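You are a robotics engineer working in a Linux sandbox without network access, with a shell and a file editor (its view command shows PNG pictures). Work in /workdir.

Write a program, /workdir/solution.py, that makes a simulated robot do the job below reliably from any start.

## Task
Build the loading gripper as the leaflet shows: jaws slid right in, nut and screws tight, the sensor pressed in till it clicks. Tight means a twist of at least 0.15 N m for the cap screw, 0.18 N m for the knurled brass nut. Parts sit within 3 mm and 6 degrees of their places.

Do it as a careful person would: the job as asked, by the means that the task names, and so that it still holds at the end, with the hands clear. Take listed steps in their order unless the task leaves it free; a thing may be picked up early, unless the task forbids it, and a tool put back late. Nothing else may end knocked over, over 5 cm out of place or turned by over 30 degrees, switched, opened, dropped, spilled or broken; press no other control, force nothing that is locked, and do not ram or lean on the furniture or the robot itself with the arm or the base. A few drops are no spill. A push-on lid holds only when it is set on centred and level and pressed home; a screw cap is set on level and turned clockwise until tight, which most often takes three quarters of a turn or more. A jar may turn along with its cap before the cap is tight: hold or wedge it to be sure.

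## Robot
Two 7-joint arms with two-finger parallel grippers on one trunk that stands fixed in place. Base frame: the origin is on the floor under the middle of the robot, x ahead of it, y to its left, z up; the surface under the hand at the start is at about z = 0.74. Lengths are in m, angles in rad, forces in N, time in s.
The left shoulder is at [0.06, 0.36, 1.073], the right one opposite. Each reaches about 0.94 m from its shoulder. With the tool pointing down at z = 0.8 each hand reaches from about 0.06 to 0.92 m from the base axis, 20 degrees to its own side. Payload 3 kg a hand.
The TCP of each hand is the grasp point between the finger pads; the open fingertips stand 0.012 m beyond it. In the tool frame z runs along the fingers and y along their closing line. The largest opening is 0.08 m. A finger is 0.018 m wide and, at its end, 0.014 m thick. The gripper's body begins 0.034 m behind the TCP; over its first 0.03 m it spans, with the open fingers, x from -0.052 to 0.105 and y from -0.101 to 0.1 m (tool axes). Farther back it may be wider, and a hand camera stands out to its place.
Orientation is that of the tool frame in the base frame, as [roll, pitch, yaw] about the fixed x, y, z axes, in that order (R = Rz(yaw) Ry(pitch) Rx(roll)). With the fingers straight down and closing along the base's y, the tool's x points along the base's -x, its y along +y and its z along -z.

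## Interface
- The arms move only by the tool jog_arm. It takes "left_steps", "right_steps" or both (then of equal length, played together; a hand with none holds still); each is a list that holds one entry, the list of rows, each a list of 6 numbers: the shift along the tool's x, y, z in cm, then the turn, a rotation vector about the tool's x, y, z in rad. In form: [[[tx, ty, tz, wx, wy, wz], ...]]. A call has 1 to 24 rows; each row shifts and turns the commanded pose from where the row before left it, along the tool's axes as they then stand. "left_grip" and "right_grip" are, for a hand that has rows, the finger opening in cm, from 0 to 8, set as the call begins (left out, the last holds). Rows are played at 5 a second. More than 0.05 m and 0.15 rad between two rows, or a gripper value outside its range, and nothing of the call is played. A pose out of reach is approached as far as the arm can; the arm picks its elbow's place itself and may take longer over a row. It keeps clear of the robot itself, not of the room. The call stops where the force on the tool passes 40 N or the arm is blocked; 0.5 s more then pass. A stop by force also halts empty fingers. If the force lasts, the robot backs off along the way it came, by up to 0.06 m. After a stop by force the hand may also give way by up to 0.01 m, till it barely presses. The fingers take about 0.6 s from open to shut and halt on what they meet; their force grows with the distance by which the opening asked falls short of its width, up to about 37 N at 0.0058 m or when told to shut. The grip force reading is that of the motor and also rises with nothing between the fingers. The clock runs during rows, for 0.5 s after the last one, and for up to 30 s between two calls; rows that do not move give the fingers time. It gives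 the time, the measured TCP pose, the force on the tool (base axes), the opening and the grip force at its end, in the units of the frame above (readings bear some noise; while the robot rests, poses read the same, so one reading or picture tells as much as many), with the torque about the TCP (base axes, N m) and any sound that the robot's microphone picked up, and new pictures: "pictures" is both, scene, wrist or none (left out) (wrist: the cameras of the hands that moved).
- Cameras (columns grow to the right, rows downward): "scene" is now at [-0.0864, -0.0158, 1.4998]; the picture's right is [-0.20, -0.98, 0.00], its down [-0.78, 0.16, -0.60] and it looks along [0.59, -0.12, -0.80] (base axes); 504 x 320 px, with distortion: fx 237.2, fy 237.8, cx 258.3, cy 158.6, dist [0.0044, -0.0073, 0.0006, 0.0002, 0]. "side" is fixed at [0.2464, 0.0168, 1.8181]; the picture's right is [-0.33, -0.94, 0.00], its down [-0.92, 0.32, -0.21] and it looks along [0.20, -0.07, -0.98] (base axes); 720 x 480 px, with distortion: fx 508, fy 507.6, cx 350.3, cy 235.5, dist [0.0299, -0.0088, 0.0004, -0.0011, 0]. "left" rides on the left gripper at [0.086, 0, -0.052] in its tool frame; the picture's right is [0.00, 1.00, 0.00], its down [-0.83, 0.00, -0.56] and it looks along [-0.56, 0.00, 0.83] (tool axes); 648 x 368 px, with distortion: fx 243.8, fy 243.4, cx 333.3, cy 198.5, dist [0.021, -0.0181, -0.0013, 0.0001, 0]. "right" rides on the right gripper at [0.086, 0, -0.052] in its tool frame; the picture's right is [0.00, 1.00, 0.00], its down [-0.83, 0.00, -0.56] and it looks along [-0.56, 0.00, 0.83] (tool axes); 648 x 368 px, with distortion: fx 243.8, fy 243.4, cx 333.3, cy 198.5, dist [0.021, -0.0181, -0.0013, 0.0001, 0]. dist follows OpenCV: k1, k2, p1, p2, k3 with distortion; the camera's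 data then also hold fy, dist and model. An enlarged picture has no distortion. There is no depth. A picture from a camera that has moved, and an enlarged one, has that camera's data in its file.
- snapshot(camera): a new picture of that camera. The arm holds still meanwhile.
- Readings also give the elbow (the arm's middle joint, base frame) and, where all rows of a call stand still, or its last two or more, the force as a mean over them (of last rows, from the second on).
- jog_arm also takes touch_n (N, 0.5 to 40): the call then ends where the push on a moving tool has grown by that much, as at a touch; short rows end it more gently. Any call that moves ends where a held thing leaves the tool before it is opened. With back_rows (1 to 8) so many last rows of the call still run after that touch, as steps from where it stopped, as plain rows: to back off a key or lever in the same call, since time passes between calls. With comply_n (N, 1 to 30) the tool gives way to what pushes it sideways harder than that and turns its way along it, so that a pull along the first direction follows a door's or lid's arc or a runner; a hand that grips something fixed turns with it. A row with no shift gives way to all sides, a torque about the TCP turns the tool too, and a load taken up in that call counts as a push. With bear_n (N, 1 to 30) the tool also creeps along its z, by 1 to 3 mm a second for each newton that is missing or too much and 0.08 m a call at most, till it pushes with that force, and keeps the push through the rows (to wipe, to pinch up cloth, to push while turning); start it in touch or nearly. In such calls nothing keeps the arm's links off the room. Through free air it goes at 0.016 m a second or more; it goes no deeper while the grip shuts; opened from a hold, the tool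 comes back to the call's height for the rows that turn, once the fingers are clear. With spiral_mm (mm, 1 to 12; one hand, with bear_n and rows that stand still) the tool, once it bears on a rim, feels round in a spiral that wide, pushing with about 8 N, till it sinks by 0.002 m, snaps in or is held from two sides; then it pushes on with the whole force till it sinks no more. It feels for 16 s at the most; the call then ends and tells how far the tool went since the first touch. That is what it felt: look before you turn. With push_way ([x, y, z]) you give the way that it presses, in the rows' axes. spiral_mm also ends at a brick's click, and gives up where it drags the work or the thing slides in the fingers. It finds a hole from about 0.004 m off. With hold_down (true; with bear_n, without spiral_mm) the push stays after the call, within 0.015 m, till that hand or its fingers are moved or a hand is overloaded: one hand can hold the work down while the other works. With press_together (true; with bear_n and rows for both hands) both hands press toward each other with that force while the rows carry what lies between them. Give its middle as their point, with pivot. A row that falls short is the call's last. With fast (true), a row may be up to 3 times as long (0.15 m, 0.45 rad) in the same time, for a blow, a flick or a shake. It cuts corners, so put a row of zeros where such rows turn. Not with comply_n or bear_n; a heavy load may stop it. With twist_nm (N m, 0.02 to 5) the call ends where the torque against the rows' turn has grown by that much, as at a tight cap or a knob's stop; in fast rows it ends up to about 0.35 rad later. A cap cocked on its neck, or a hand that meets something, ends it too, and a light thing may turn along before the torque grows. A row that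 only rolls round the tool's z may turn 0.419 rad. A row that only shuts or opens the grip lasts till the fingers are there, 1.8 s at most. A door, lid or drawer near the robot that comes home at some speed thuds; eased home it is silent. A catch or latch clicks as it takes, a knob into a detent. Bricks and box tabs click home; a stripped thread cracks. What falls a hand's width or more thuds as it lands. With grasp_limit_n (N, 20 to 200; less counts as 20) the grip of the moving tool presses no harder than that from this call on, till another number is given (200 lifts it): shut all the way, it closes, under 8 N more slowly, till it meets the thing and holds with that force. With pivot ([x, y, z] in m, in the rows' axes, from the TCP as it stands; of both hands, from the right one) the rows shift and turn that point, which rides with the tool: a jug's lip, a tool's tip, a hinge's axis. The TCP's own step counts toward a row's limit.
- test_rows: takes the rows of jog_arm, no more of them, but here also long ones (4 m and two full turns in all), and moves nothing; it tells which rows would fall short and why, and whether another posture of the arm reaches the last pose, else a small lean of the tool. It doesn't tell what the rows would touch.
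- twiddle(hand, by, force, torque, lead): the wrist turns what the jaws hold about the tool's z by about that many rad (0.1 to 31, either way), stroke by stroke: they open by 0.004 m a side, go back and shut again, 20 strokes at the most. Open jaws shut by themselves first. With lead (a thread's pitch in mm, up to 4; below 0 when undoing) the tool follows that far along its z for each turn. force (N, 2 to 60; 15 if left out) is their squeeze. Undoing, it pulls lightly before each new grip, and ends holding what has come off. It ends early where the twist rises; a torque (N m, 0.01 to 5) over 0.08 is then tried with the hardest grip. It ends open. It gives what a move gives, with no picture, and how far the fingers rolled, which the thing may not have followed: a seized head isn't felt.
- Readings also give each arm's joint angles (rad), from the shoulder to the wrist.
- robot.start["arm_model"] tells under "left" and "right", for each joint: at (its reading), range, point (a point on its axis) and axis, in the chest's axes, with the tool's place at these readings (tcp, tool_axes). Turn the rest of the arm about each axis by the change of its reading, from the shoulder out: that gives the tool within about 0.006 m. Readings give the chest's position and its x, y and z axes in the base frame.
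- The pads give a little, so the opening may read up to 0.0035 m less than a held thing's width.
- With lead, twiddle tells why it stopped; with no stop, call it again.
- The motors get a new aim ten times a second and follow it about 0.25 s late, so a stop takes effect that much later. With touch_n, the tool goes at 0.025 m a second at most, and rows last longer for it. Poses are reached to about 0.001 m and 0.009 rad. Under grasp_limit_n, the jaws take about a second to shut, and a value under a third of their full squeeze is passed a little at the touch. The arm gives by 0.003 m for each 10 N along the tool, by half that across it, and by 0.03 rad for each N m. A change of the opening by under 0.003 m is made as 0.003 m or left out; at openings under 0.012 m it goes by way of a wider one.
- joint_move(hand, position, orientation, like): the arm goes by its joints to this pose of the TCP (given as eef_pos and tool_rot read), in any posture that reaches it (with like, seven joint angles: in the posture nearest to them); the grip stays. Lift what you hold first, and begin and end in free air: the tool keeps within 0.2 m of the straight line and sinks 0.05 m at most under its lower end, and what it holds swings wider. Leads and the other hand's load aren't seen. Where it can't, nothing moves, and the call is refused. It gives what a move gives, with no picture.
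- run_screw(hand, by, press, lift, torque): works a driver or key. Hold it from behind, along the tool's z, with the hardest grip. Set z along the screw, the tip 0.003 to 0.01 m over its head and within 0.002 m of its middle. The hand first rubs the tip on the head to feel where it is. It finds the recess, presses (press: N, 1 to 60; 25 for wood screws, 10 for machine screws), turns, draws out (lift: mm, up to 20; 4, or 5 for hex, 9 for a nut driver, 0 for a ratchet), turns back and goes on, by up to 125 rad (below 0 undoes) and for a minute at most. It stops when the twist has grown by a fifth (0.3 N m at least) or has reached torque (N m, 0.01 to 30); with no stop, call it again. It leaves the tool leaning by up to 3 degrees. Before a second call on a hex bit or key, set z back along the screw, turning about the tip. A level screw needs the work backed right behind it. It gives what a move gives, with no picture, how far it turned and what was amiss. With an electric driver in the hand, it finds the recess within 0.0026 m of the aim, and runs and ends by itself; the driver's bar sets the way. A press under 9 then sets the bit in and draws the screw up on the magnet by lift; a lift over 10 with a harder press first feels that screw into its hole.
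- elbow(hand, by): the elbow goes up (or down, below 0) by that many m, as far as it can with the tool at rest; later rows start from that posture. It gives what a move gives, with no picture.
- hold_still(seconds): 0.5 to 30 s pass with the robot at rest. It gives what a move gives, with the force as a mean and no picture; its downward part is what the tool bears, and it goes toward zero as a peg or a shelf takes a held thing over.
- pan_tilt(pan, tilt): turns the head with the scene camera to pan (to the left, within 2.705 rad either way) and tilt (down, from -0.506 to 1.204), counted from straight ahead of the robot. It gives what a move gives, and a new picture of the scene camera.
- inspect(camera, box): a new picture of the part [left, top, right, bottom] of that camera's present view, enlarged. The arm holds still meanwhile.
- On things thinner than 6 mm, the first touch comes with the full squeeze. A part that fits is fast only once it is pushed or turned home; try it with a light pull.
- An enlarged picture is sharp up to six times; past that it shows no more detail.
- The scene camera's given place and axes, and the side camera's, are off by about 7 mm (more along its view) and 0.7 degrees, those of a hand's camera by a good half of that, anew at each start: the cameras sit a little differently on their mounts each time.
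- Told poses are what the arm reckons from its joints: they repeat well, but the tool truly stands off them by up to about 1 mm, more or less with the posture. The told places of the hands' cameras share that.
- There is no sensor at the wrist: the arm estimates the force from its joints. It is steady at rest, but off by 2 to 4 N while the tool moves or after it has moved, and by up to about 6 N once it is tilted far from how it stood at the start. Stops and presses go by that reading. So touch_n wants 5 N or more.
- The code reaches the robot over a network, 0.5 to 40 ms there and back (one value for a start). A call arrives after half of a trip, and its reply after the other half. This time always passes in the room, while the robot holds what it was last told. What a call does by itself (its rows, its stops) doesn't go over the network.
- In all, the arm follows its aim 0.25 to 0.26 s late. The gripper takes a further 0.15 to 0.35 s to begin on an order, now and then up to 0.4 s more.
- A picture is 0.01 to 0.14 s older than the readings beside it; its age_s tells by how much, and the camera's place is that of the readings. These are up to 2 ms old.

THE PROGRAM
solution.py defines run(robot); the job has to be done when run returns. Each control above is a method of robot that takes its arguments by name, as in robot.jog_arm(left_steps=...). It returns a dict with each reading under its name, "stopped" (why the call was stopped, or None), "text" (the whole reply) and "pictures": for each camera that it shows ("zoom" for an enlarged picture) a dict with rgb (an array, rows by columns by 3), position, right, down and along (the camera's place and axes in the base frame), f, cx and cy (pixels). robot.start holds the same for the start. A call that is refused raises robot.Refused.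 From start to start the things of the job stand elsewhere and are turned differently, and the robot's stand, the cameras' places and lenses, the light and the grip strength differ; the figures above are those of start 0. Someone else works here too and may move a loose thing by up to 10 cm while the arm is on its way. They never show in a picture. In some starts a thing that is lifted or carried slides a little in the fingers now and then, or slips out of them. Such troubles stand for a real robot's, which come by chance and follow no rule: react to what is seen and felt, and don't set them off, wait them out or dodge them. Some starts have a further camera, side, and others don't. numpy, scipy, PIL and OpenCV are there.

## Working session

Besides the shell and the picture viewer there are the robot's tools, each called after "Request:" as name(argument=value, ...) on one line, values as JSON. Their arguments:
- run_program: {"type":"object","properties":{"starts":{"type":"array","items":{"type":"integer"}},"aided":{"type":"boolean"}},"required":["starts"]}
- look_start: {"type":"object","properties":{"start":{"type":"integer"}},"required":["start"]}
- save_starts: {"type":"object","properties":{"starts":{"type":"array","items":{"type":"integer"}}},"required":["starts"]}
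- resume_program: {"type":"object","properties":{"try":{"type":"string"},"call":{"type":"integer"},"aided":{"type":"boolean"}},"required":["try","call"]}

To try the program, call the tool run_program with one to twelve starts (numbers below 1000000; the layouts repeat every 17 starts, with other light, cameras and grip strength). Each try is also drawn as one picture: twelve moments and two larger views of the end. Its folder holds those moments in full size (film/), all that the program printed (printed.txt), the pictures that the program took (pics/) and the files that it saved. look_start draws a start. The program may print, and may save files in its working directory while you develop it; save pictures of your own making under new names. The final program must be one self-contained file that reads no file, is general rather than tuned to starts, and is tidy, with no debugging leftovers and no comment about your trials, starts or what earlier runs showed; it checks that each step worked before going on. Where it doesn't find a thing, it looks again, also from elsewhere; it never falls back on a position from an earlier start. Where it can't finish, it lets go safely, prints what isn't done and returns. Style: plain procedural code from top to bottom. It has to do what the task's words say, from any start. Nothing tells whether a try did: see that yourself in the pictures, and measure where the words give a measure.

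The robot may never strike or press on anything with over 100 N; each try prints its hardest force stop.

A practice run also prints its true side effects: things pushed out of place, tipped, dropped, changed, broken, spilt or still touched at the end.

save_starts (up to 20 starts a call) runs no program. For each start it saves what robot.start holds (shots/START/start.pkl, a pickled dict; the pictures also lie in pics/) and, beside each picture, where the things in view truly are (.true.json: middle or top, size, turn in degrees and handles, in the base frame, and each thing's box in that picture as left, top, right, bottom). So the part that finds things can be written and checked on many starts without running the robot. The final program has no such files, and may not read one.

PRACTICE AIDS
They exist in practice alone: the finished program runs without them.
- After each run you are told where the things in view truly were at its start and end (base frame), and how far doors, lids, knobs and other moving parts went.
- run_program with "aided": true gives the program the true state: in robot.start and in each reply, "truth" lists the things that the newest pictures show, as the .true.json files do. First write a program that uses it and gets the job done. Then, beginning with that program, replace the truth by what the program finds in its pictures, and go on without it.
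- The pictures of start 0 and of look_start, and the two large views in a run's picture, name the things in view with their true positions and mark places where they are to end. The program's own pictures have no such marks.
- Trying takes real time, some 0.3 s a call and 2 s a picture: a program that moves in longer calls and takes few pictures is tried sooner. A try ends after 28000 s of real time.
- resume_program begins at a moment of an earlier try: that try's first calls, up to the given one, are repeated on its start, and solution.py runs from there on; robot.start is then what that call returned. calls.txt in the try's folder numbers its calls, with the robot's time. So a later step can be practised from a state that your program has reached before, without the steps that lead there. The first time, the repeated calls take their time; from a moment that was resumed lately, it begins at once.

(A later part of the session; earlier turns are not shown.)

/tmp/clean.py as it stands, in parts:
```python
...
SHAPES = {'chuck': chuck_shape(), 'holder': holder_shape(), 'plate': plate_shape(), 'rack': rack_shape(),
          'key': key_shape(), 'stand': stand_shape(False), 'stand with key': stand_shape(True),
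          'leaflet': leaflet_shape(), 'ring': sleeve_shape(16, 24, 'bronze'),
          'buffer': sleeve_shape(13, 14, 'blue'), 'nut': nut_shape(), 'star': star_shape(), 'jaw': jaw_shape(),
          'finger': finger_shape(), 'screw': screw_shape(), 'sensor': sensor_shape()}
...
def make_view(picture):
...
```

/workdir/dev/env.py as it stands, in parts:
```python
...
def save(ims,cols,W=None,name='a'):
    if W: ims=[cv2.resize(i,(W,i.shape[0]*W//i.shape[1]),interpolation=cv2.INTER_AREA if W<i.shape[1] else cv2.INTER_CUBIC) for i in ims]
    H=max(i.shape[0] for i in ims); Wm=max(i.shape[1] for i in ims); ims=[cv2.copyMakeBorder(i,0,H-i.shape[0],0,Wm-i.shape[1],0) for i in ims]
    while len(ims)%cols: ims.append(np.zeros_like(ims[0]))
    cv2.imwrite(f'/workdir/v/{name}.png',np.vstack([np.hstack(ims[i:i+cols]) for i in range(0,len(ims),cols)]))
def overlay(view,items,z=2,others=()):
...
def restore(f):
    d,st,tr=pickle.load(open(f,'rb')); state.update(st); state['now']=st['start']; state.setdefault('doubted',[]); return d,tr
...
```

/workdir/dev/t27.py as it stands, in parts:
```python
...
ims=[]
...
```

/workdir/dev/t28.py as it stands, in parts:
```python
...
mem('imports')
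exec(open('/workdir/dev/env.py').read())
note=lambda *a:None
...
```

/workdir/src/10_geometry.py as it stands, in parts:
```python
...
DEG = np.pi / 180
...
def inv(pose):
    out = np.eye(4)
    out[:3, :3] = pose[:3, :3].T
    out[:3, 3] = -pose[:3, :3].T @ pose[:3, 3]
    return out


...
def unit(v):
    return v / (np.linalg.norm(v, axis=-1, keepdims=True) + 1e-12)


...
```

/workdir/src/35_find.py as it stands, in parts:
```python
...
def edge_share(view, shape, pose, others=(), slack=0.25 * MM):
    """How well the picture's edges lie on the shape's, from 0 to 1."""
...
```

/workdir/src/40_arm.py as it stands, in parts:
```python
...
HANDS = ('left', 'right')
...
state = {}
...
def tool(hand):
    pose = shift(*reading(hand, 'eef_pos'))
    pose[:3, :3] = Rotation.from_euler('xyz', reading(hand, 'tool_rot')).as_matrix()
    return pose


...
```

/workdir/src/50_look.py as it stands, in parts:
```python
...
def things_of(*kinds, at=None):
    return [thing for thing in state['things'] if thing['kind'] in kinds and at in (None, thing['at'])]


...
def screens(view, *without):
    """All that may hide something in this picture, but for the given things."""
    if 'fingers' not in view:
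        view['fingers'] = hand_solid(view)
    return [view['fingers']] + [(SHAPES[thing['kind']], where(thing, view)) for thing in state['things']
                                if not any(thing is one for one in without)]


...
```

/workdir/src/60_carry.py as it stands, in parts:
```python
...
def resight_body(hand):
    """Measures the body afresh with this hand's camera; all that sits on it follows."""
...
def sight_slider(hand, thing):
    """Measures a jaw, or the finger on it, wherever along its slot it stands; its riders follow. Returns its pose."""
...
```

Request:
run_program(starts=[68,63,66,64,71,74,75,76,77,78])

```text
start 68: the program ran to its end; ended at 1506 s after 980 calls; force stops 0; side effects: none; picture: runs/052_start68/film.png
truly, at the start (base frame, m): base jaw middle [0.61, 0.056, 0.757], turned 103.0 degrees; gripper finger middle [0.346, 0.01, 0.765], turned -73.0 degrees; base jaw middle [0.527, 0.054, 0.757], turned 45.0 degrees; gripper finger middle [0.441, 0.242, 0.765], turned -120.0 degrees; base jaw middle [0.513, 0.163, 0.757], turned -36.0 degrees; gripper finger middle [0.522, 0.292, 0.765], turned -138.0 degrees; bronze ring middle [0.522, -0.184, 0.752], turned 47.0 degrees; blue buffer middle [0.384, 0.171, 0.747], turned -87.0 degrees; pusher star middle [0.42, -0.188, 0.747], turned -148.0 degrees; cap screw middle [0.588, -0.203, 0.745], turned 140.0 degrees; cap screw middle [0.414, -0.303, 0.745], turned 37.0 degrees; cap screw middle [0.562, -0.339, 0.745], turned 153.0 degrees; knurled brass nut middle [0.442, -0.463, 0.746], turned 117.0 degrees; green sensor middle [0.565, -0.5, 0.749], turned 10.0 degrees; cross-handled hex key middle [0.652, -0.345, 0.798], turned -83.0 degrees; screw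 rack middle [0.51, -0.34, 0.754], turned -90.0 degrees
truly, at the end (base frame, m): base jaw middle [0.518, -0.07, 0.813], turned 179.0 degrees; gripper finger middle [0.516, -0.071, 0.848], turned 178.0 degrees; base jaw middle [0.581, -0.106, 0.813], turned -61.0 degrees; gripper finger middle [0.581, -0.108, 0.848], turned -60.0 degrees; base jaw middle [0.581, -0.034, 0.813], turned 59.0 degrees; gripper finger middle [0.583, -0.032, 0.848], turned 62.0 degrees; bronze ring middle [0.56, -0.07, 0.808], turned 45.0 degrees; blue buffer middle [0.56, -0.07, 0.827], turned -131.0 degrees; pusher star middle [0.57, -0.07, 0.84], turned -89.0 degrees; cap screw middle [0.512, -0.07, 0.828], turned 48.0 degrees; cap screw middle [0.584, -0.029, 0.828], turned -33.0 degrees; cap screw middle [0.584, -0.111, 0.828], turned -165.0 degrees; knurled brass nut middle [0.56, -0.07, 0.853], turned -177.0 degrees; green sensor middle [0.509, 0.018, 0.801], turned 139.0 degrees; screw rack middle [0.51, -0.34, 0.754], turned -90.0 degrees; cross-handled hex key middle [0.651, -0.343, 0.799], turned -83.0 degrees
Trouble: the jaw sticks in its slot.
Trouble: the key has slid in the fingers.
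Trouble: the key has slid in the fingers.
Trouble: the key has slid in the fingers.
The loading gripper is built.

start 63: the program ran to its end; ended at 1485 s after 942 calls; force stops 0; side effects: none; picture: runs/052_start63/film.png
truly, at the start (base frame, m): base jaw middle [0.519, 0.221, 0.757], turned -50.0 degrees; gripper finger middle [0.59, 0.311, 0.765], turned -111.0 degrees; base jaw middle [0.719, 0.268, 0.757], turned 60.0 degrees; gripper finger middle [0.421, 0.179, 0.765], turned -96.0 degrees; base jaw middle [0.664, 0.211, 0.757], turned 179.0 degrees; gripper finger middle [0.683, 0.13, 0.765], turned 75.0 degrees; bronze ring middle [0.429, 0.257, 0.752], turned -57.0 degrees; blue buffer middle [0.408, 0.073, 0.747], turned 129.0 degrees; pusher star middle [0.592, 0.128, 0.747], turned -104.0 degrees; cap screw middle [0.606, -0.174, 0.746], turned -157.0 degrees; cap screw middle [0.408, -0.097, 0.745], turned 154.0 degrees; cap screw middle [0.496, -0.204, 0.745], turned -101.0 degrees; knurled brass nut middle [0.44, -0.189, 0.746], turned 155.0 degrees; green sensor middle [0.682, -0.357, 0.749], turned -57.0 degrees; cross-handled hex key middle [0.677, -0.276, 0.798], turned -91.0 degrees; screw rack middle [0.56, -0.29, 0.754], turned -90.0 degrees
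truly, at the end (base frame, m): base jaw middle [0.631, -0.056, 0.813], turned -61.0 degrees; gripper finger middle [0.566, -0.02, 0.848], turned 179.0 degrees; base jaw middle [0.568, -0.02, 0.813], turned 179.0 degrees; gripper finger middle [0.632, -0.057, 0.848], turned -62.0 degrees; base jaw middle [0.631, 0.016, 0.813], turned 59.0 degrees; gripper finger middle [0.632, 0.018, 0.848], turned 59.0 degrees; bronze ring middle [0.61, -0.02, 0.808], turned 108.0 degrees; blue buffer middle [0.61, -0.02, 0.827], turned 100.0 degrees; pusher star middle [0.62, -0.02, 0.84], turned -91.0 degrees; cap screw middle [0.634, -0.061, 0.828], turned -168.0 degrees; cap screw middle [0.634, 0.021, 0.828], turned -7.0 degrees; cap screw middle [0.562, -0.02, 0.828], turned 80.0 degrees; knurled brass nut middle [0.61, -0.02, 0.853], turned 142.0 degrees; green sensor middle [0.559, 0.068, 0.801], turned 107.0 degrees; plated sleeve middle [0.475, -0.71, 0.769], turned -16.0 degrees; screw rack middle [0.56, -0.29, 0.754], turned -90.0 degrees
Trouble: the jaw has slid in the fingers.
Trouble: the jaw sticks in its slot.
Trouble: the jaw slipped out of the left hand.
Trouble: the jaw is not where it was.
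Trouble: the jaw slipped out of the left hand.
Trouble: the jaw slipped out of the right hand.
The loading gripper is built.

start 66: the program ran to its end; ended at 1467 s after 940 calls; force stops 0; side effects: none; picture: runs/052_start66/film.png
truly, at the start (base frame, m): base jaw middle [0.572, 0.258, 0.757], turned -153.0 degrees; gripper finger middle [0.682, 0.122, 0.765], turned 97.0 degrees; base jaw middle [0.388, 0.295, 0.757], turned 155.0 degrees; gripper finger middle [0.49, 0.181, 0.765], turned 138.0 degrees; base jaw middle [0.454, 0.455, 0.757], turned -10.0 degrees; gripper finger middle [0.615, 0.139, 0.765], turned -32.0 degrees; bronze ring middle [0.671, 0.261, 0.752], turned 127.0 degrees; blue buffer middle [0.522, 0.322, 0.747], turned -17.0 degrees; pusher star middle [0.42, 0.073, 0.747], turned 145.0 degrees; cap screw middle [0.637, -0.129, 0.745], turned -139.0 degrees; cap screw middle [0.404, -0.174, 0.745], turned 160.0 degrees; cap screw middle [0.563, -0.228, 0.746], turned 175.0 degrees; knurled brass nut middle [0.396, -0.284, 0.746], turned -59.0 degrees; green sensor middle [0.546, -0.369, 0.749], turned -162.0 degrees; cross-handled hex key middle [0.659, -0.22, 0.798], turned -75.0 degrees; key stand middle [0.659, -0.22, 0.76], turned -75.0 degrees
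truly, at the end (base frame, m): base jaw middle [0.581, 0.066, 0.813], turned 59.0 degrees; gripper finger middle [0.582, -0.007, 0.848], turned -61.0 degrees; base jaw middle [0.581, -0.006, 0.813], turned -61.0 degrees; gripper finger middle [0.581, 0.068, 0.848], turned 59.0 degrees; base jaw middle [0.518, 0.03, 0.813], turned 179.0 degrees; gripper finger middle [0.516, 0.03, 0.848], turned 180.0 degrees; bronze ring middle [0.56, 0.03, 0.808], turned 44.0 degrees; blue buffer middle [0.56, 0.03, 0.827], turned -46.0 degrees; pusher star middle [0.555, 0.039, 0.84], turned 30.0 degrees; cap screw middle [0.584, -0.011, 0.828], turned 151.0 degrees; cap screw middle [0.584, 0.071, 0.828], turned -22.0 degrees; cap screw middle [0.512, 0.03, 0.828], turned 45.0 degrees; knurled brass nut middle [0.56, 0.03, 0.853], turned -34.0 degrees; green sensor middle [0.509, 0.118, 0.801], turned 64.0 degrees; plated sleeve middle [0.425, -0.66, 0.769], turned -16.0 degrees; plated sleeve middle [0.497, -0.66, 0.769], turned 95.0 degrees
Trouble: the robot refused joint_move: it found no way there; nothing moved.
Trouble: the right hand has no clear way there.
The loading gripper is built.

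start 64: the program ran to its end; ended at 1338 s after 874 calls; force stops 0; side effects: none; picture: runs/052_start64/film.png
truly, at the start (base frame, m): base jaw middle [0.545, 0.159, 0.757], turned 64.0 degrees; gripper finger middle [0.513, -0.091, 0.765], turned -157.0 degrees; base jaw middle [0.49, 0.188, 0.757], turned 93.0 degrees; gripper finger middle [0.765, 0.38, 0.765], turned -27.0 degrees; base jaw middle [0.444, 0.401, 0.757], turned -90.0 degrees; gripper finger middle [0.675, 0.287, 0.765], turned -157.0 degrees; bronze ring middle [0.361, 0.117, 0.752], turned -122.0 degrees; blue buffer middle [0.458, 0.049, 0.747], turned 100.0 degrees; pusher star middle [0.372, -0.095, 0.747], turned 147.0 degrees; cap screw middle [0.591, -0.093, 0.745], turned -169.0 degrees; cap screw middle [0.655, -0.195, 0.745], turned -133.0 degrees; cap screw middle [0.425, -0.243, 0.745], turned 151.0 degrees; knurled brass nut middle [0.416, -0.194, 0.746], turned 44.0 degrees; green sensor middle [0.499, -0.398, 0.749], turned 74.0 degrees; cross-handled hex key middle [0.67, -0.096, 0.798], turned -54.0 degrees; screw rack middle [0.51, -0.24, 0.754], turned -90.0 degrees
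truly, at the end (base frame, m): base jaw middle [0.518, 0.03, 0.813], turned 179.0 degrees; gripper finger middle [0.582, -0.007, 0.848], turned -61.0 degrees; base jaw middle [0.581, 0.066, 0.813], turned 59.0 degrees; gripper finger middle [0.516, 0.03, 0.848], turned 179.0 degrees; base jaw middle [0.581, -0.006, 0.813], turned -61.0 degrees; gripper finger middle [0.582, 0.068, 0.848], turned 59.0 degrees; bronze ring middle [0.56, 0.03, 0.808], turned -141.0 degrees; blue buffer middle [0.56, 0.03, 0.827], turned -164.0 degrees; pusher star middle [0.555, 0.022, 0.84], turned 149.0 degrees; cap screw middle [0.584, -0.011, 0.828], turned 174.0 degrees; cap screw middle [0.512, 0.03, 0.828], turned 81.0 degrees; cap screw middle [0.584, 0.072, 0.828], turned 62.0 degrees; knurled brass nut middle [0.56, 0.03, 0.853], turned 83.0 degrees; green sensor middle [0.509, 0.118, 0.801], turned 146.0 degrees; plated sleeve middle [0.425, -0.66, 0.769], turned -16.0 degrees; plated sleeve middle [0.497, -0.66, 0.769], turned 95.0 degrees
The loading gripper is built.

start 71: the program ran to its end; ended at 1483 s after 947 calls; force stops 0; side effects: none; picture: runs/052_start71/film.png
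truly, at the start (base frame, m): base jaw middle [0.641, 0.177, 0.757], turned -14.0 degrees; gripper finger middle [0.715, 0.382, 0.765], turned -167.0 degrees; base jaw middle [0.559, 0.26, 0.757], turned 139.0 degrees; gripper finger middle [0.485, 0.207, 0.765], turned -114.0 degrees; base jaw middle [0.713, 0.456, 0.757], turned -78.0 degrees; gripper finger middle [0.484, 0.412, 0.765], turned 161.0 degrees; bronze ring middle [0.586, 0.434, 0.752], turned 11.0 degrees; blue buffer middle [0.705, 0.208, 0.747], turned 62.0 degrees; pusher star middle [0.455, 0.095, 0.747], turned 0.0 degrees; cap screw middle [0.71, -0.098, 0.745], turned -106.0 degrees; cap screw middle [0.611, -0.043, 0.745], turned 132.0 degrees; cap screw middle [0.647, -0.183, 0.745], turned -136.0 degrees; knurled brass nut middle [0.498, -0.29, 0.746], turned -168.0 degrees; green sensor middle [0.67, -0.275, 0.749], turned -92.0 degrees; cross-handled hex key middle [0.735, -0.178, 0.798], turned -107.0 degrees; screw rack middle [0.56, -0.19, 0.754], turned -90.0 degrees
truly, at the end (base frame, m): base jaw middle [0.631, 0.044, 0.813], turned -61.0 degrees; gripper finger middle [0.566, 0.081, 0.848], turned -179.0 degrees; base jaw middle [0.631, 0.117, 0.813], turned 59.0 degrees; gripper finger middle [0.632, 0.042, 0.848], turned -61.0 degrees; base jaw middle [0.568, 0.08, 0.813], turned -180.0 degrees; gripper finger middle [0.633, 0.118, 0.848], turned 61.0 degrees; bronze ring middle [0.61, 0.08, 0.808], turned -24.0 degrees; blue buffer middle [0.61, 0.08, 0.827], turned -24.0 degrees; pusher star middle [0.62, 0.08, 0.84], turned -90.0 degrees; cap screw middle [0.562, 0.08, 0.828], turned 96.0 degrees; cap screw middle [0.634, 0.122, 0.828], turned 0.0 degrees; cap screw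 middle [0.634, 0.039, 0.828], turned 167.0 degrees; knurled brass nut middle [0.61, 0.08, 0.853], turned -134.0 degrees; green sensor middle [0.559, 0.168, 0.801], turned -170.0 degrees; plated sleeve middle [0.475, -0.61, 0.769], turned -16.0 degrees; plated sleeve middle [0.547, -0.61, 0.769], turned 95.0 degrees
Trouble: the screw slipped out of the right hand.
The loading gripper is built.

start 74: the program ran to its end; ended at 1790 s after 1087 calls; force stops 0; side effects: none; picture: runs/052_start74/film.png
truly, at the start (base frame, m): base jaw middle [0.627, 0.225, 0.757], turned 115.0 degrees; gripper finger middle [0.593, -0.064, 0.765], turned -29.0 degrees; base jaw middle [0.342, 0.261, 0.757], turned 112.0 degrees; gripper finger middle [0.616, 0.314, 0.765], turned -178.0 degrees; base jaw middle [0.404, 0.431, 0.757], turned 88.0 degrees; gripper finger middle [0.662, 0.148, 0.765], turned 169.0 degrees; bronze ring middle [0.486, -0.09, 0.752], turned -116.0 degrees; blue buffer middle [0.381, -0.042, 0.747], turned -143.0 degrees; pusher star middle [0.413, -0.321, 0.747], turned 169.0 degrees; cap screw middle [0.582, -0.126, 0.745], turned 10.0 degrees; cap screw middle [0.458, -0.215, 0.745], turned 120.0 degrees; cap screw middle [0.616, -0.29, 0.745], turned -46.0 degrees; knurled brass nut middle [0.412, -0.247, 0.746], turned 2.0 degrees; green sensor middle [0.718, -0.293, 0.749], turned 15.0 degrees; cross-handled hex key middle [0.685, -0.189, 0.798], turned -98.0 degrees; screw rack middle [0.51, -0.24, 0.754], turned -90.0 degrees
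truly, at the end (base frame, m): base jaw middle [0.581, 0.067, 0.813], turned 59.0 degrees; gripper finger middle [0.582, -0.008, 0.848], turned -61.0 degrees; base jaw middle [0.581, -0.006, 0.813], turned -61.0 degrees; gripper finger middle [0.582, 0.068, 0.848], turned 59.0 degrees; base jaw middle [0.518, 0.03, 0.813], turned 180.0 degrees; gripper finger middle [0.515, 0.031, 0.848], turned -180.0 degrees; bronze ring middle [0.56, 0.03, 0.808], turned 171.0 degrees; blue buffer middle [0.56, 0.03, 0.827], turned -127.0 degrees; pusher star middle [0.555, 0.022, 0.84], turned 150.0 degrees; cap screw middle [0.584, -0.011, 0.828], turned -170.0 degrees; cap screw middle [0.512, 0.03, 0.828], turned 104.0 degrees; cap screw middle [0.584, 0.072, 0.828], turned 29.0 degrees; knurled brass nut middle [0.56, 0.03, 0.853], turned 29.0 degrees; green sensor middle [0.509, 0.118, 0.801], turned 85.0 degrees; plated sleeve middle [0.425, -0.66, 0.769], turned -16.0 degrees; plated sleeve middle [0.497, -0.66, 0.769], turned 95.0 degrees
Trouble: the ring is not where it was.
Trouble: the jaw sticks in its slot.
Trouble: the finger slipped out of the right hand.
Trouble: the finger slipped out of the right hand.
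Trouble: the key has slid in the fingers.
The loading gripper is built.

start 75: the program ran to its end; ended at 1448 s after 932 calls; force stops 0; side effects: none; picture: runs/052_start75/film.png
truly, at the start (base frame, m): base jaw middle [0.778, 0.149, 0.757], turned -39.0 degrees; gripper finger middle [0.626, 0.246, 0.765], turned -164.0 degrees; base jaw middle [0.531, 0.305, 0.757], turned 83.0 degrees; gripper finger middle [0.766, 0.359, 0.765], turned 120.0 degrees; base jaw middle [0.657, 0.342, 0.757], turned -134.0 degrees; gripper finger middle [0.644, 0.144, 0.765], turned -9.0 degrees; bronze ring middle [0.456, 0.174, 0.752], turned -116.0 degrees; blue buffer middle [0.805, 0.23, 0.747], turned -144.0 degrees; pusher star middle [0.487, 0.085, 0.747], turned 107.0 degrees; cap screw middle [0.66, -0.123, 0.745], turned 105.0 degrees; cap screw middle [0.497, -0.127, 0.745], turned 141.0 degrees; cap screw middle [0.613, -0.151, 0.745], turned 66.0 degrees; knurled brass nut middle [0.489, -0.336, 0.746], turned 8.0 degrees; green sensor middle [0.549, -0.308, 0.749], turned 123.0 degrees; cross-handled hex key middle [0.796, -0.147, 0.798], turned -79.0 degrees; screw rack middle [0.527, -0.159, 0.754], turned -106.0 degrees
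truly, at the end (base frame, m): base jaw middle [0.681, -0.007, 0.813], turned -61.0 degrees; gripper finger middle [0.616, 0.03, 0.848], turned 178.0 degrees; base jaw middle [0.681, 0.066, 0.813], turned 59.0 degrees; gripper finger middle [0.683, 0.068, 0.848], turned 60.0 degrees; base jaw middle [0.618, 0.03, 0.813], turned 179.0 degrees; gripper finger middle [0.682, -0.008, 0.848], turned -61.0 degrees; bronze ring middle [0.66, 0.03, 0.808], turned -108.0 degrees; blue buffer middle [0.66, 0.03, 0.827], turned -174.0 degrees; pusher star middle [0.655, 0.038, 0.84], turned 30.0 degrees; cap screw middle [0.684, -0.012, 0.828], turned 174.0 degrees; cap screw middle [0.612, 0.03, 0.828], turned 78.0 degrees; cap screw middle [0.684, 0.071, 0.828], turned -52.0 degrees; knurled brass nut middle [0.66, 0.03, 0.853], turned 60.0 degrees; green sensor middle [0.609, 0.118, 0.801], turned 109.0 degrees; plated sleeve middle [0.525, -0.66, 0.769], turned -16.0 degrees; plated sleeve middle [0.597, -0.66, 0.769], turned 95.0 degrees
Trouble: the ring is not where it was.
The loading gripper is built.

start 76: the program ran to its end; ended at 1920 s after 1181 calls; force stops 0; side effects: none; picture: runs/052_start76/film.png
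truly, at the start (base frame, m): base jaw middle [0.626, 0.256, 0.757], turned -42.0 degrees; gripper finger middle [0.538, 0.435, 0.765], turned -135.0 degrees; base jaw middle [0.718, 0.33, 0.757], turned 149.0 degrees; gripper finger middle [0.606, 0.077, 0.765], turned -167.0 degrees; base jaw middle [0.811, 0.437, 0.757], turned 122.0 degrees; gripper finger middle [0.603, 0.335, 0.765], turned 97.0 degrees; bronze ring middle [0.722, 0.265, 0.752], turned -158.0 degrees; blue buffer middle [0.722, 0.497, 0.747], turned -33.0 degrees; pusher star middle [0.67, -0.044, 0.747], turned -90.0 degrees; cap screw middle [0.632, -0.169, 0.745], turned 103.0 degrees; cap screw middle [0.543, -0.118, 0.763], turned -88.0 degrees; cap screw middle [0.756, -0.174, 0.745], turned -175.0 degrees; knurled brass nut middle [0.645, -0.371, 0.746], turned -25.0 degrees; green sensor middle [0.694, -0.165, 0.749], turned 69.0 degrees; screw rack middle [0.544, -0.143, 0.754], turned -88.0 degrees; cross-handled hex key middle [0.836, -0.196, 0.798], turned -81.0 degrees
truly, at the end (base frame, m): base jaw middle [0.731, 0.044, 0.813], turned -61.0 degrees; gripper finger middle [0.665, 0.08, 0.848], turned 179.0 degrees; base jaw middle [0.731, 0.116, 0.813], turned 59.0 degrees; gripper finger middle [0.731, 0.042, 0.848], turned -61.0 degrees; base jaw middle [0.668, 0.08, 0.813], turned 179.0 degrees; gripper finger middle [0.732, 0.118, 0.848], turned 59.0 degrees; bronze ring middle [0.71, 0.08, 0.808], turned -161.0 degrees; blue buffer middle [0.71, 0.08, 0.827], turned -76.0 degrees; pusher star middle [0.705, 0.071, 0.84], turned 151.0 degrees; cap screw middle [0.662, 0.08, 0.828], turned 70.0 degrees; cap screw middle [0.734, 0.122, 0.828], turned 151.0 degrees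; cap screw middle [0.734, 0.039, 0.828], turned -152.0 degrees; knurled brass nut middle [0.71, 0.08, 0.853], turned 12.0 degrees; green sensor middle [0.659, 0.168, 0.801], turned 109.0 degrees; plated sleeve middle [0.575, -0.61, 0.769], turned -16.0 degrees; plated sleeve middle [0.575, -0.68, 0.769], turned -53.0 degrees
Trouble: the jaw slipped out of the left hand.
Trouble: the jaw slipped out of the left hand.
Trouble: the buffer is not where it was.
Trouble: the star has slid in the fingers.
Trouble: the key has slid in the fingers.
Trouble: the key has slid in the fingers.
Trouble: the key has slid in the fingers.
Trouble: the sensor slipped out of the right hand.
The loading gripper is built.

start 77: the program ran to its end; ended at 1724 s after 1065 calls; force stops 0; side effects: none; picture: runs/052_start77/film.png
truly, at the start (base frame, m): base jaw middle [0.502, -0.045, 0.757], turned -41.0 degrees; gripper finger middle [0.643, 0.128, 0.765], turned 154.0 degrees; base jaw middle [0.714, 0.06, 0.757], turned -142.0 degrees; gripper finger middle [0.557, 0.144, 0.765], turned -158.0 degrees; base jaw middle [0.54, 0.26, 0.757], turned -98.0 degrees; gripper finger middle [0.681, 0.201, 0.765], turned 0.0 degrees; bronze ring middle [0.398, 0.026, 0.752], turned -139.0 degrees; blue buffer middle [0.416, -0.047, 0.747], turned 64.0 degrees; pusher star middle [0.663, -0.224, 0.747], turned -155.0 degrees; cap screw middle [0.459, -0.165, 0.745], turned -169.0 degrees; cap screw middle [0.485, -0.24, 0.745], turned 177.0 degrees; cap screw middle [0.393, -0.235, 0.745], turned 141.0 degrees; knurled brass nut middle [0.497, -0.514, 0.746], turned -154.0 degrees; green sensor middle [0.517, -0.445, 0.749], turned 159.0 degrees; cross-handled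 hex key middle [0.629, -0.372, 0.798], turned -83.0 degrees; screw rack middle [0.56, -0.34, 0.754], turned -90.0 degrees
truly, at the end (base frame, m): base jaw middle [0.631, -0.106, 0.813], turned -61.0 degrees; gripper finger middle [0.632, -0.031, 0.848], turned 59.0 degrees; base jaw middle [0.568, -0.07, 0.813], turned 180.0 degrees; gripper finger middle [0.567, -0.069, 0.848], turned -179.0 degrees; base jaw middle [0.631, -0.034, 0.813], turned 59.0 degrees; gripper finger middle [0.632, -0.108, 0.848], turned -62.0 degrees; bronze ring middle [0.61, -0.07, 0.808], turned -105.0 degrees; blue buffer middle [0.61, -0.07, 0.827], turned 63.0 degrees; pusher star middle [0.605, -0.079, 0.84], turned 150.0 degrees; cap screw middle [0.634, -0.029, 0.828], turned -38.0 degrees; cap screw middle [0.634, -0.111, 0.828], turned -157.0 degrees; cap screw middle [0.562, -0.07, 0.828], turned 55.0 degrees; knurled brass nut middle [0.61, -0.07, 0.853], turned -90.0 degrees; green sensor middle [0.559, 0.018, 0.801], turned -161.0 degrees; cross-handled hex key middle [0.628, -0.37, 0.799], turned -83.0 degrees; screw rack middle [0.56, -0.34, 0.754], turned -90.0 degrees
Trouble: the jaw has slid in the fingers.
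Trouble: the jaw slipped out of the left hand.
Trouble: the key slipped out of the right hand.
Trouble: the key has slid in the fingers.
Trouble: the key has slid in the fingers.
Trouble: the key has slid in the fingers.
Trouble: the sensor slipped out of the right hand.
Trouble: the sensor has slid in the fingers.
The loading gripper is built.

start 78: the program ran to its end; ended at 1340 s after 878 calls; force stops 0; side effects: none; picture: runs/052_start78/film.png
truly, at the start (base frame, m): base jaw middle [0.579, 0.121, 0.757], turned 106.0 degrees; gripper finger middle [0.472, 0.133, 0.765], turned -101.0 degrees; base jaw middle [0.545, 0.241, 0.757], turned 180.0 degrees; gripper finger middle [0.447, 0.35, 0.765], turned 141.0 degrees; base jaw middle [0.413, 0.229, 0.757], turned -14.0 degrees; gripper finger middle [0.655, 0.385, 0.765], turned 123.0 degrees; bronze ring middle [0.302, 0.058, 0.752], turned 31.0 degrees; blue buffer middle [0.326, 0.147, 0.747], turned 20.0 degrees; pusher star middle [0.338, -0.073, 0.747], turned -35.0 degrees; cap screw middle [0.342, 0.001, 0.745], turned 157.0 degrees; cap screw middle [0.474, -0.158, 0.763], turned -79.0 degrees; cap screw middle [0.365, -0.268, 0.746], turned 178.0 degrees; knurled brass nut middle [0.364, -0.178, 0.746], turned -123.0 degrees; green sensor middle [0.451, -0.321, 0.749], turned 161.0 degrees; cross-handled hex key middle [0.638, -0.225, 0.798], turned -80.0 degrees; key stand middle [0.638, -0.225, 0.76], turned -80.0 degrees
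truly, at the end (base frame, m): base jaw middle [0.531, -0.056, 0.813], turned -61.0 degrees; gripper finger middle [0.466, -0.02, 0.848], turned 179.0 degrees; base jaw middle [0.531, 0.016, 0.813], turned 60.0 degrees; gripper finger middle [0.532, -0.059, 0.848], turned -61.0 degrees; base jaw middle [0.468, -0.02, 0.813], turned 179.0 degrees; gripper finger middle [0.532, 0.018, 0.848], turned 60.0 degrees; bronze ring middle [0.51, -0.02, 0.808], turned 15.0 degrees; blue buffer middle [0.51, -0.02, 0.827], turned -11.0 degrees; pusher star middle [0.505, -0.012, 0.84], turned 30.0 degrees; cap screw middle [0.534, -0.062, 0.828], turned -136.0 degrees; cap screw middle [0.534, 0.022, 0.828], turned 128.0 degrees; cap screw middle [0.462, -0.02, 0.828], turned 61.0 degrees; knurled brass nut middle [0.51, -0.02, 0.853], turned -93.0 degrees; green sensor middle [0.459, 0.068, 0.801], turned 48.0 degrees; plated sleeve middle [0.375, -0.71, 0.769], turned -16.0 degrees; plated sleeve middle [0.447, -0.71, 0.769], turned 95.0 degrees
The loading gripper is built.
```

```bash
cd /workdir; sort -k3 -n /tmp/watch.log | head -2; awk '{if($5>m)m=$5} END{print "max rss",m}' /tmp/watch.log; grep -c . runs/051_start68/calls.txt; grep -n "twiddle" runs/051_start68/calls.txt | tail -2; grep "CHECKPOINT" runs/052_start68/log.txt | tr '\n' ';'; ls runs/051_start68/pics | grep zoom.png | wc -l; cat > dev/t29.py <<'EOF'
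import cv2,glob,sys,numpy as np
fs=sorted(glob.glob(f'/workdir/runs/{sys.argv[1]}/pics/*zoom.png'),key=lambda f:int(f.split('/')[-1].split('_')[0]))
fs=[f for f in fs if int(sys.argv[2])<=int(f.split('/')[-1].split('_')[0])<=int(sys.argv[3])]
W=int(sys.argv[4]) if len(sys.argv)>4 else 216; cols=1728//W; ims=[]
for f in fs:
    i=cv2.resize(cv2.imread(f),(W,W*368//648),interpolation=cv2.INTER_AREA); cv2.putText(i,f.split('/')[-1].split('_')[0],(2,14),0,0.5,(0,255,255),1); ims.append(i)
while len(ims)%cols: ims.append(np.zeros_like(ims[0]))
cv2.imwrite('/workdir/v/a.png',np.vstack([np.hstack(ims[i:i+cols]) for i in range(0,len(ims),cols)])); print(len(fs))
EOF
python3 dev/t29.py 051_start68 470 830
```

```text
18:13:32 avail 1544 rss 268 259 254 254 254 253 243 237 
18:18:33 avail 1544 rss 268 259 256 254 254 253 243 237 
max rss 268
1098
267:267 474.9 s twiddle
269:269 499.1 s twiddle
[61 c48] CHECKPOINT finding the parts;[123 c76] CHECKPOINT the ring;[159 c106] CHECKPOINT jaw0;[214 c150] CHECKPOINT jaw1;[254 c182] CHECKPOINT jaw2;[254 c182] CHECKPOINT the jaws;[287 c210] CHECKPOINT the buffer;[324 c242] CHECKPOINT the star;[362 c271] CHECKPOINT nut on;[538 c298] CHECKPOINT the nut;[570 c327] CHECKPOINT finger0;[599 c355] CHECKPOINT finger1;[628 c384] CHECKPOINT finger2;[628 c384] CHECKPOINT the fingers;[669 c415] CHECKPOINT screw0;[772 c468] CHECKPOINT screw1;[807 c498] CHECKPOINT screw2;[952 c606] CHECKPOINT tight0;[1168 c742] CHECKPOINT tight1;[1386 c877] CHECKPOINT tight2;[1386 c877] CHECKPOINT the screws;[1440 c922] CHECKPOINT sensor in;[1457 c933] CHECKPOINT the sensor;[1473 c948] CHECKPOINT checking the jaws;[1503 c975] CHECKPOINT putting the key back;316
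113
```

View /workdir/v/a.png

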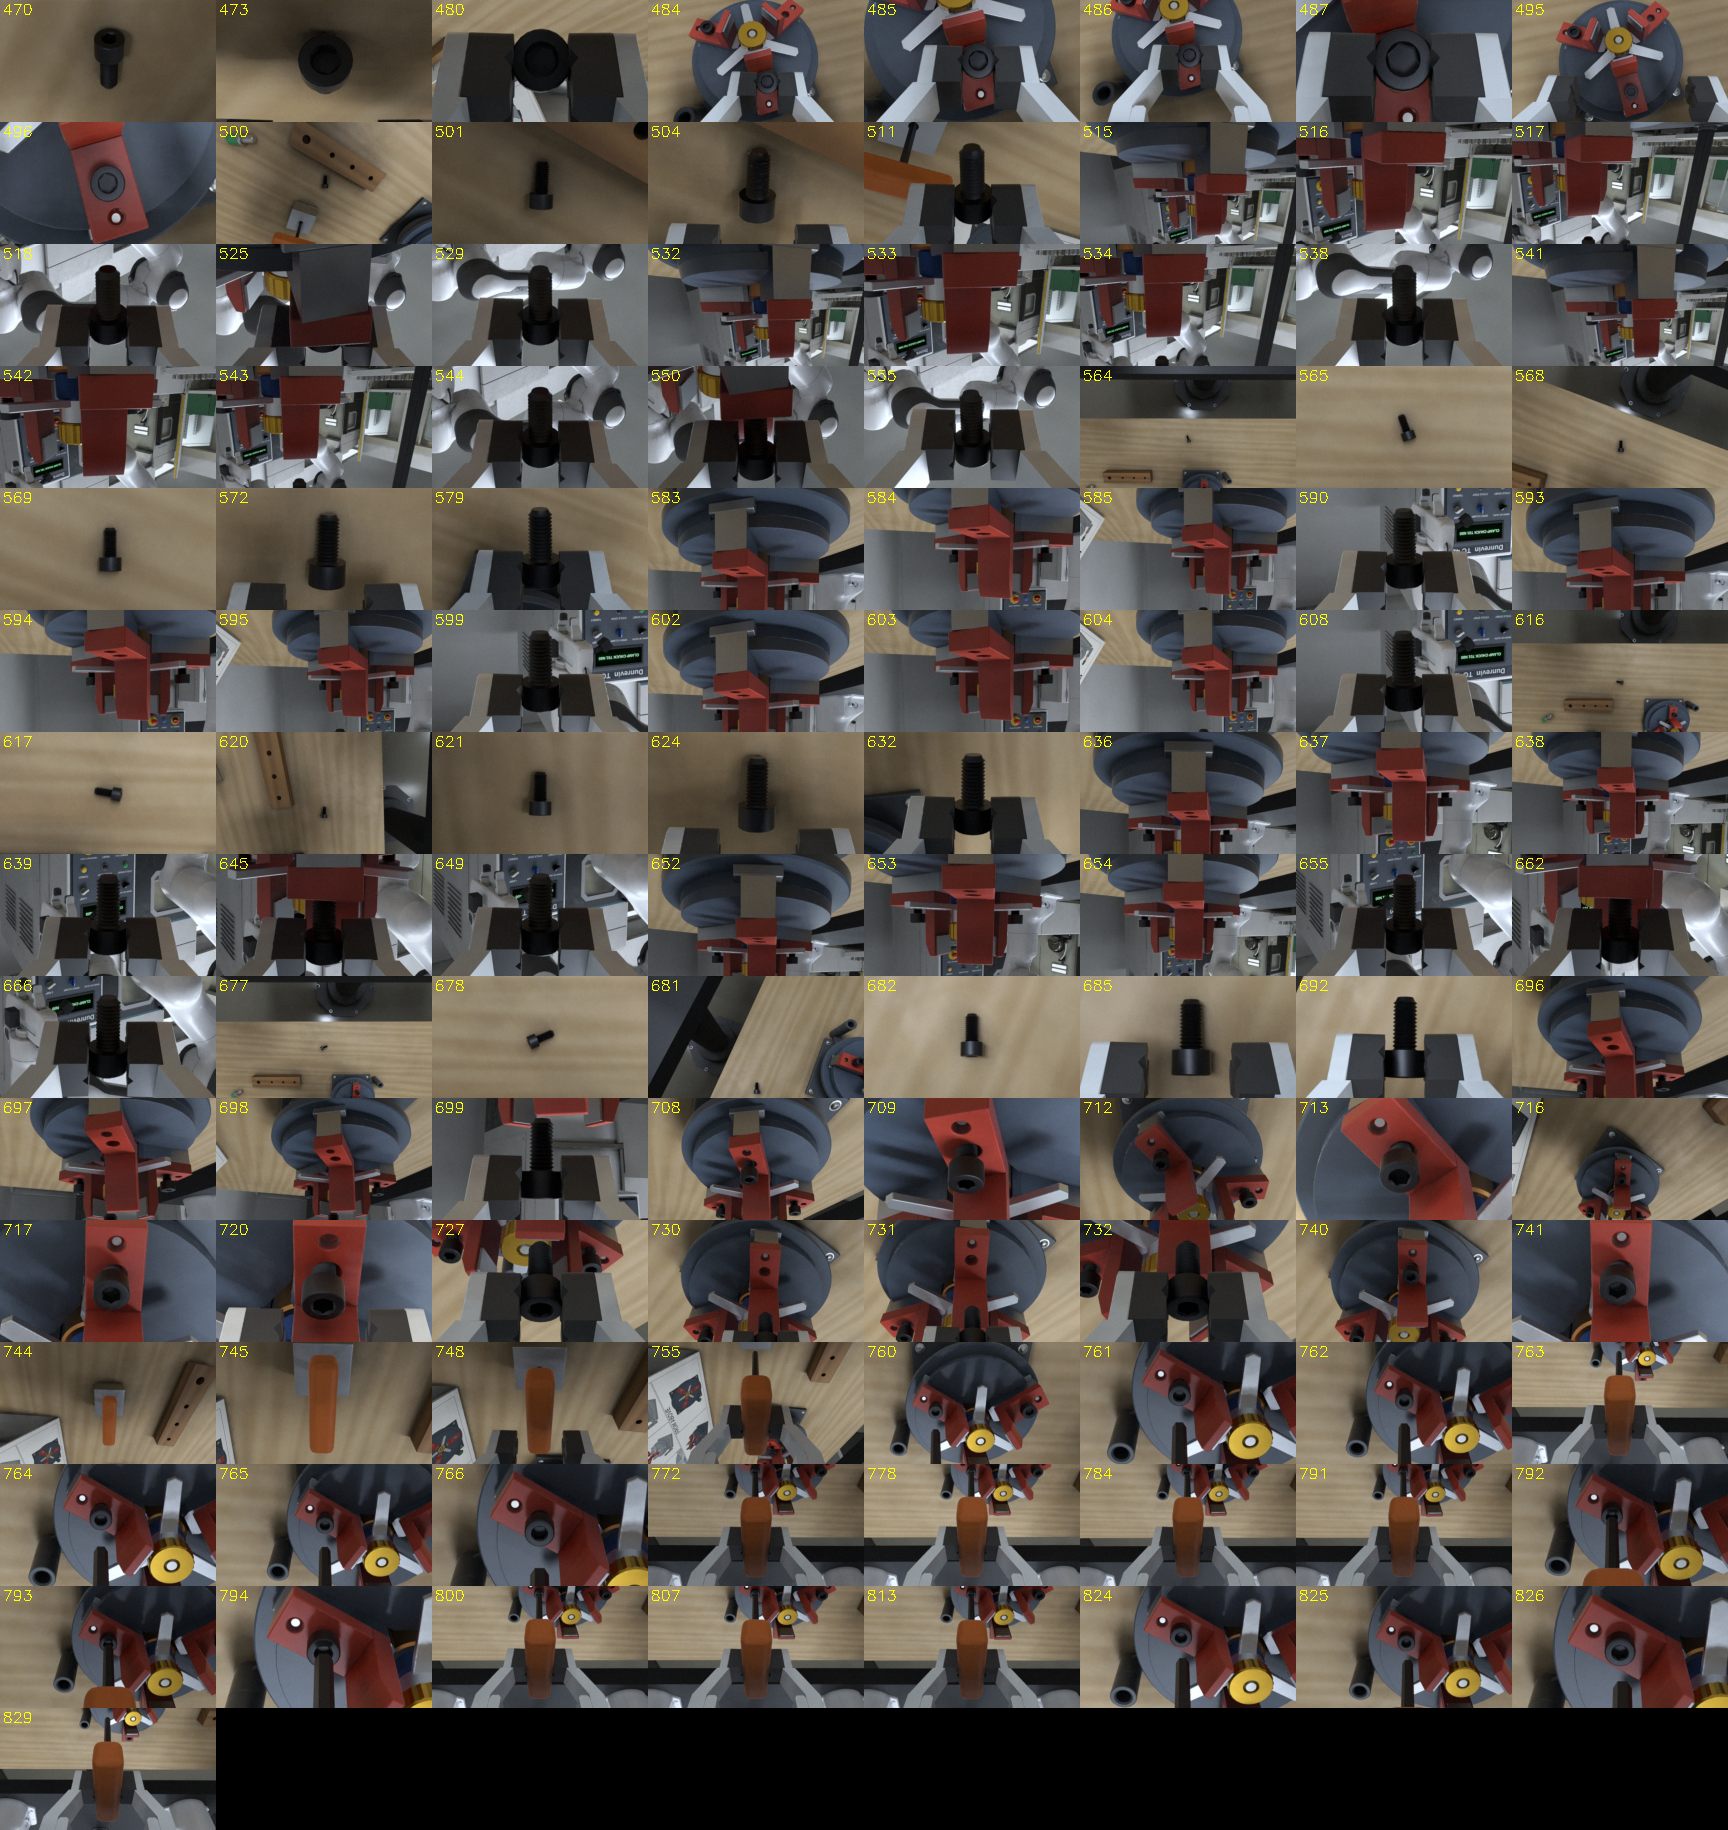

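```bash
cd /workdir; cat runs/051_start68/pics/516_zoom.json; echo; cat > dev/t30.py <<'EOF'
exec(open('/workdir/dev/env.py').read())
import copy
restore('/workdir/runs/052_start68/the_fingers.pkl')
things0=copy.deepcopy([t for t in state['things'] if t['at'] in('fixed','fitted')])
told={h: inv(tool(h))@make_view(state['start']['pictures'][h])['camera'] for h in HANDS}
ims=[]
def show(view,shape,pose,others=()): ims.append(overlay(view,[(shape,pose)],1,others))
def load(n,hand):
    d=json.load(open(f'/workdir/runs/051_start68/pics/{n}_zoom.json')); d['rgb']=cv2.imread(f'/workdir/runs/051_start68/pics/{n}_zoom.png')[...,::-1].copy()
    v=make_view(d); t=v['camera']@inv(told[hand]); v.update(hand=hand,tool=t,opening=0.012,camera=t@state['mount'][hand]); return v
for first,hand in [a.split(':') for a in sys.argv[1:]]:
    first=int(first); state['things']=copy.deepcopy(things0); state['held']={}
    pics=iter(range(first,first+3)); zoom_on=lambda *a:load(next(pics),hand)
    v=load(first,hand); print(first,'tilt',round(np.arccos(-v['tool'][2,2])/DEG),'camera down',round(np.arcsin(-v['camera'][2,2])/DEG))
    f=min(things_of('finger'),key=lambda t:np.linalg.norm((t['pose']-v['tool'])[:2,3]))
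    print('  ray down', round(np.arcsin(unit((v['camera']-f['pose'])[:3,3])[2])/DEG))
    resight_body(hand); v=load(first+1,hand); print('  score in place',round(edge_share(v,SHAPES['finger'],f['pose'],screens(v,f)),2))
    try: sight_slider(hand,f)
    except Trouble as e: print('  ',e)
save(ims,3,W=560)
EOF
python3 dev/t30.py 515:right 532:right 583:right 636:right 696:right;  python3 dev/t30.py 515:left 532:left 583:left 636:left 696:left | grep body
```

```text
{"position": [0.6439, -0.1658, 0.8317], "right": [-0.6908, -0.7231, 0.0009], "down": [0.2398, -0.2279, 0.9437], "along": [-0.6822, 0.652, 0.3309], "f": 642.4, "cx": 284.2, "cy": 305.1, "age_s": 0.037}
515 tilt 75 camera down -20
  ray down 3
  body [ 1.814  0.3    0.239  0.    -0.     3.038] 0.87
  score in place 0.41
  slider finger [-2.459 -0.853 -0.336  0.568 -1.672 13.189] 0.79
  slider finger [-3.386 -0.854 -0.233  0.805  1.577 19.967] 0.78
532 tilt 75 camera down -20
  ray down 1
  body [ 1.686  0.129  0.182  0.    -0.     2.473] 0.85
  score in place 0.26
  slider finger [ 1.361  1.146 -0.498  1.636  0.421 15.638] 0.47
  slider finger [ 1.103  1.026 -0.499  0.994  0.312 15.954] 0.45
583 tilt 60 camera down -5
  ray down 14
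  body [ 1.556 -0.154  0.14  -0.    -0.     0.907] 0.89
  score in place 0.28
  slider finger [-1.404 -0.08  -0.375  0.395 -1.555 18.916] 0.33
  slider finger [-1.401 -0.056 -0.445  0.303 -1.938 20.569] 0.31
   the finger is not to be seen in its place
636 tilt 60 camera down -5
  ray down 14
  body [ 1.572  0.035  0.036 -0.    -0.     1.42 ] 0.89
  score in place 0.32
  slider finger [ 0.393 -0.268 -0.176  0.577 -0.5   35.55 ] 0.42
  slider finger [-2.989  0.167 -0.714  0.691 -0.793 32.49 ] 0.43
696 tilt 38 camera down 18
  ray down 30
  body [ 1.542  0.015  0.264 -0.    -0.    -1.249] 0.88
  score in place 0.2
  slider finger [ 0.396 -0.315 -0.448  0.349 -0.649 22.178] 0.3
  slider finger [ 0.538 -0.6   -0.444  0.211 -0.705 39.829] 0.28
   the finger is not to be seen in its place
  body [-0.666 -0.006 -0.19  -0.     0.    -0.025] 0.22
  body [-0.306 -0.01  -0.158 -0.     0.     0.437] 0.22
  body [-0.509  0.259  0.392 -0.    -0.    -0.646] 0.28
  body [-0.154  0.801  0.382 -0.    -0.     0.356] 0.35
  body [ 0.039 -0.164  0.102 -0.    -0.     0.177] 0.2
```

```bash
cd /workdir; python3 dev/t30.py 515:right 532:right 583:right 636:right 696:right >/dev/null; grep -h "slider finger" runs/049*/log.txt runs/052*/log.txt | awk '{print $NF}' | sort -n | awk '{a[NR]=$1} END{print NR, a[1], a[5], a[10], a[int(NR*.02)], a[int(NR*.05)], a[int(NR*.25)], a[int(NR*.5)]}'; grep "slider" runs/049*/log.txt runs/052*/log.txt | awk '$NF<0.5' | cut -c1-140
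```

```text
619 0.28 0.39 0.53 0.56 0.59 0.63 0.68
runs/049_start38/log.txt:[1198 c719]   slider finger [-0.526  0.426  0.353 -0.199  1.15   8.397] 0.39
runs/049_start42/log.txt:[1094 c694]   slider finger [ -0.676  -0.408  -0.293   1.636  -0.638 -13.072] 0.34
runs/049_start42/log.txt:[1326 c846]   slider finger [-0.522  0.052 -0.211 -1.497 -0.156 11.596] 0.28
runs/052_start74/log.txt:[1411 c831]   slider finger [-0.564  0.184 -0.29  -0.152  0.093 21.095] 0.32
runs/052_start75/log.txt:[1160 c727]   slider finger [ 0.629 -0.118 -0.055  0.117 -0.089 -7.636] 0.47
runs/052_start76/log.txt:[1053 c633]   slider finger [-0.045  0.888 -0.332  2.415 -0.867  0.271] 0.3
```

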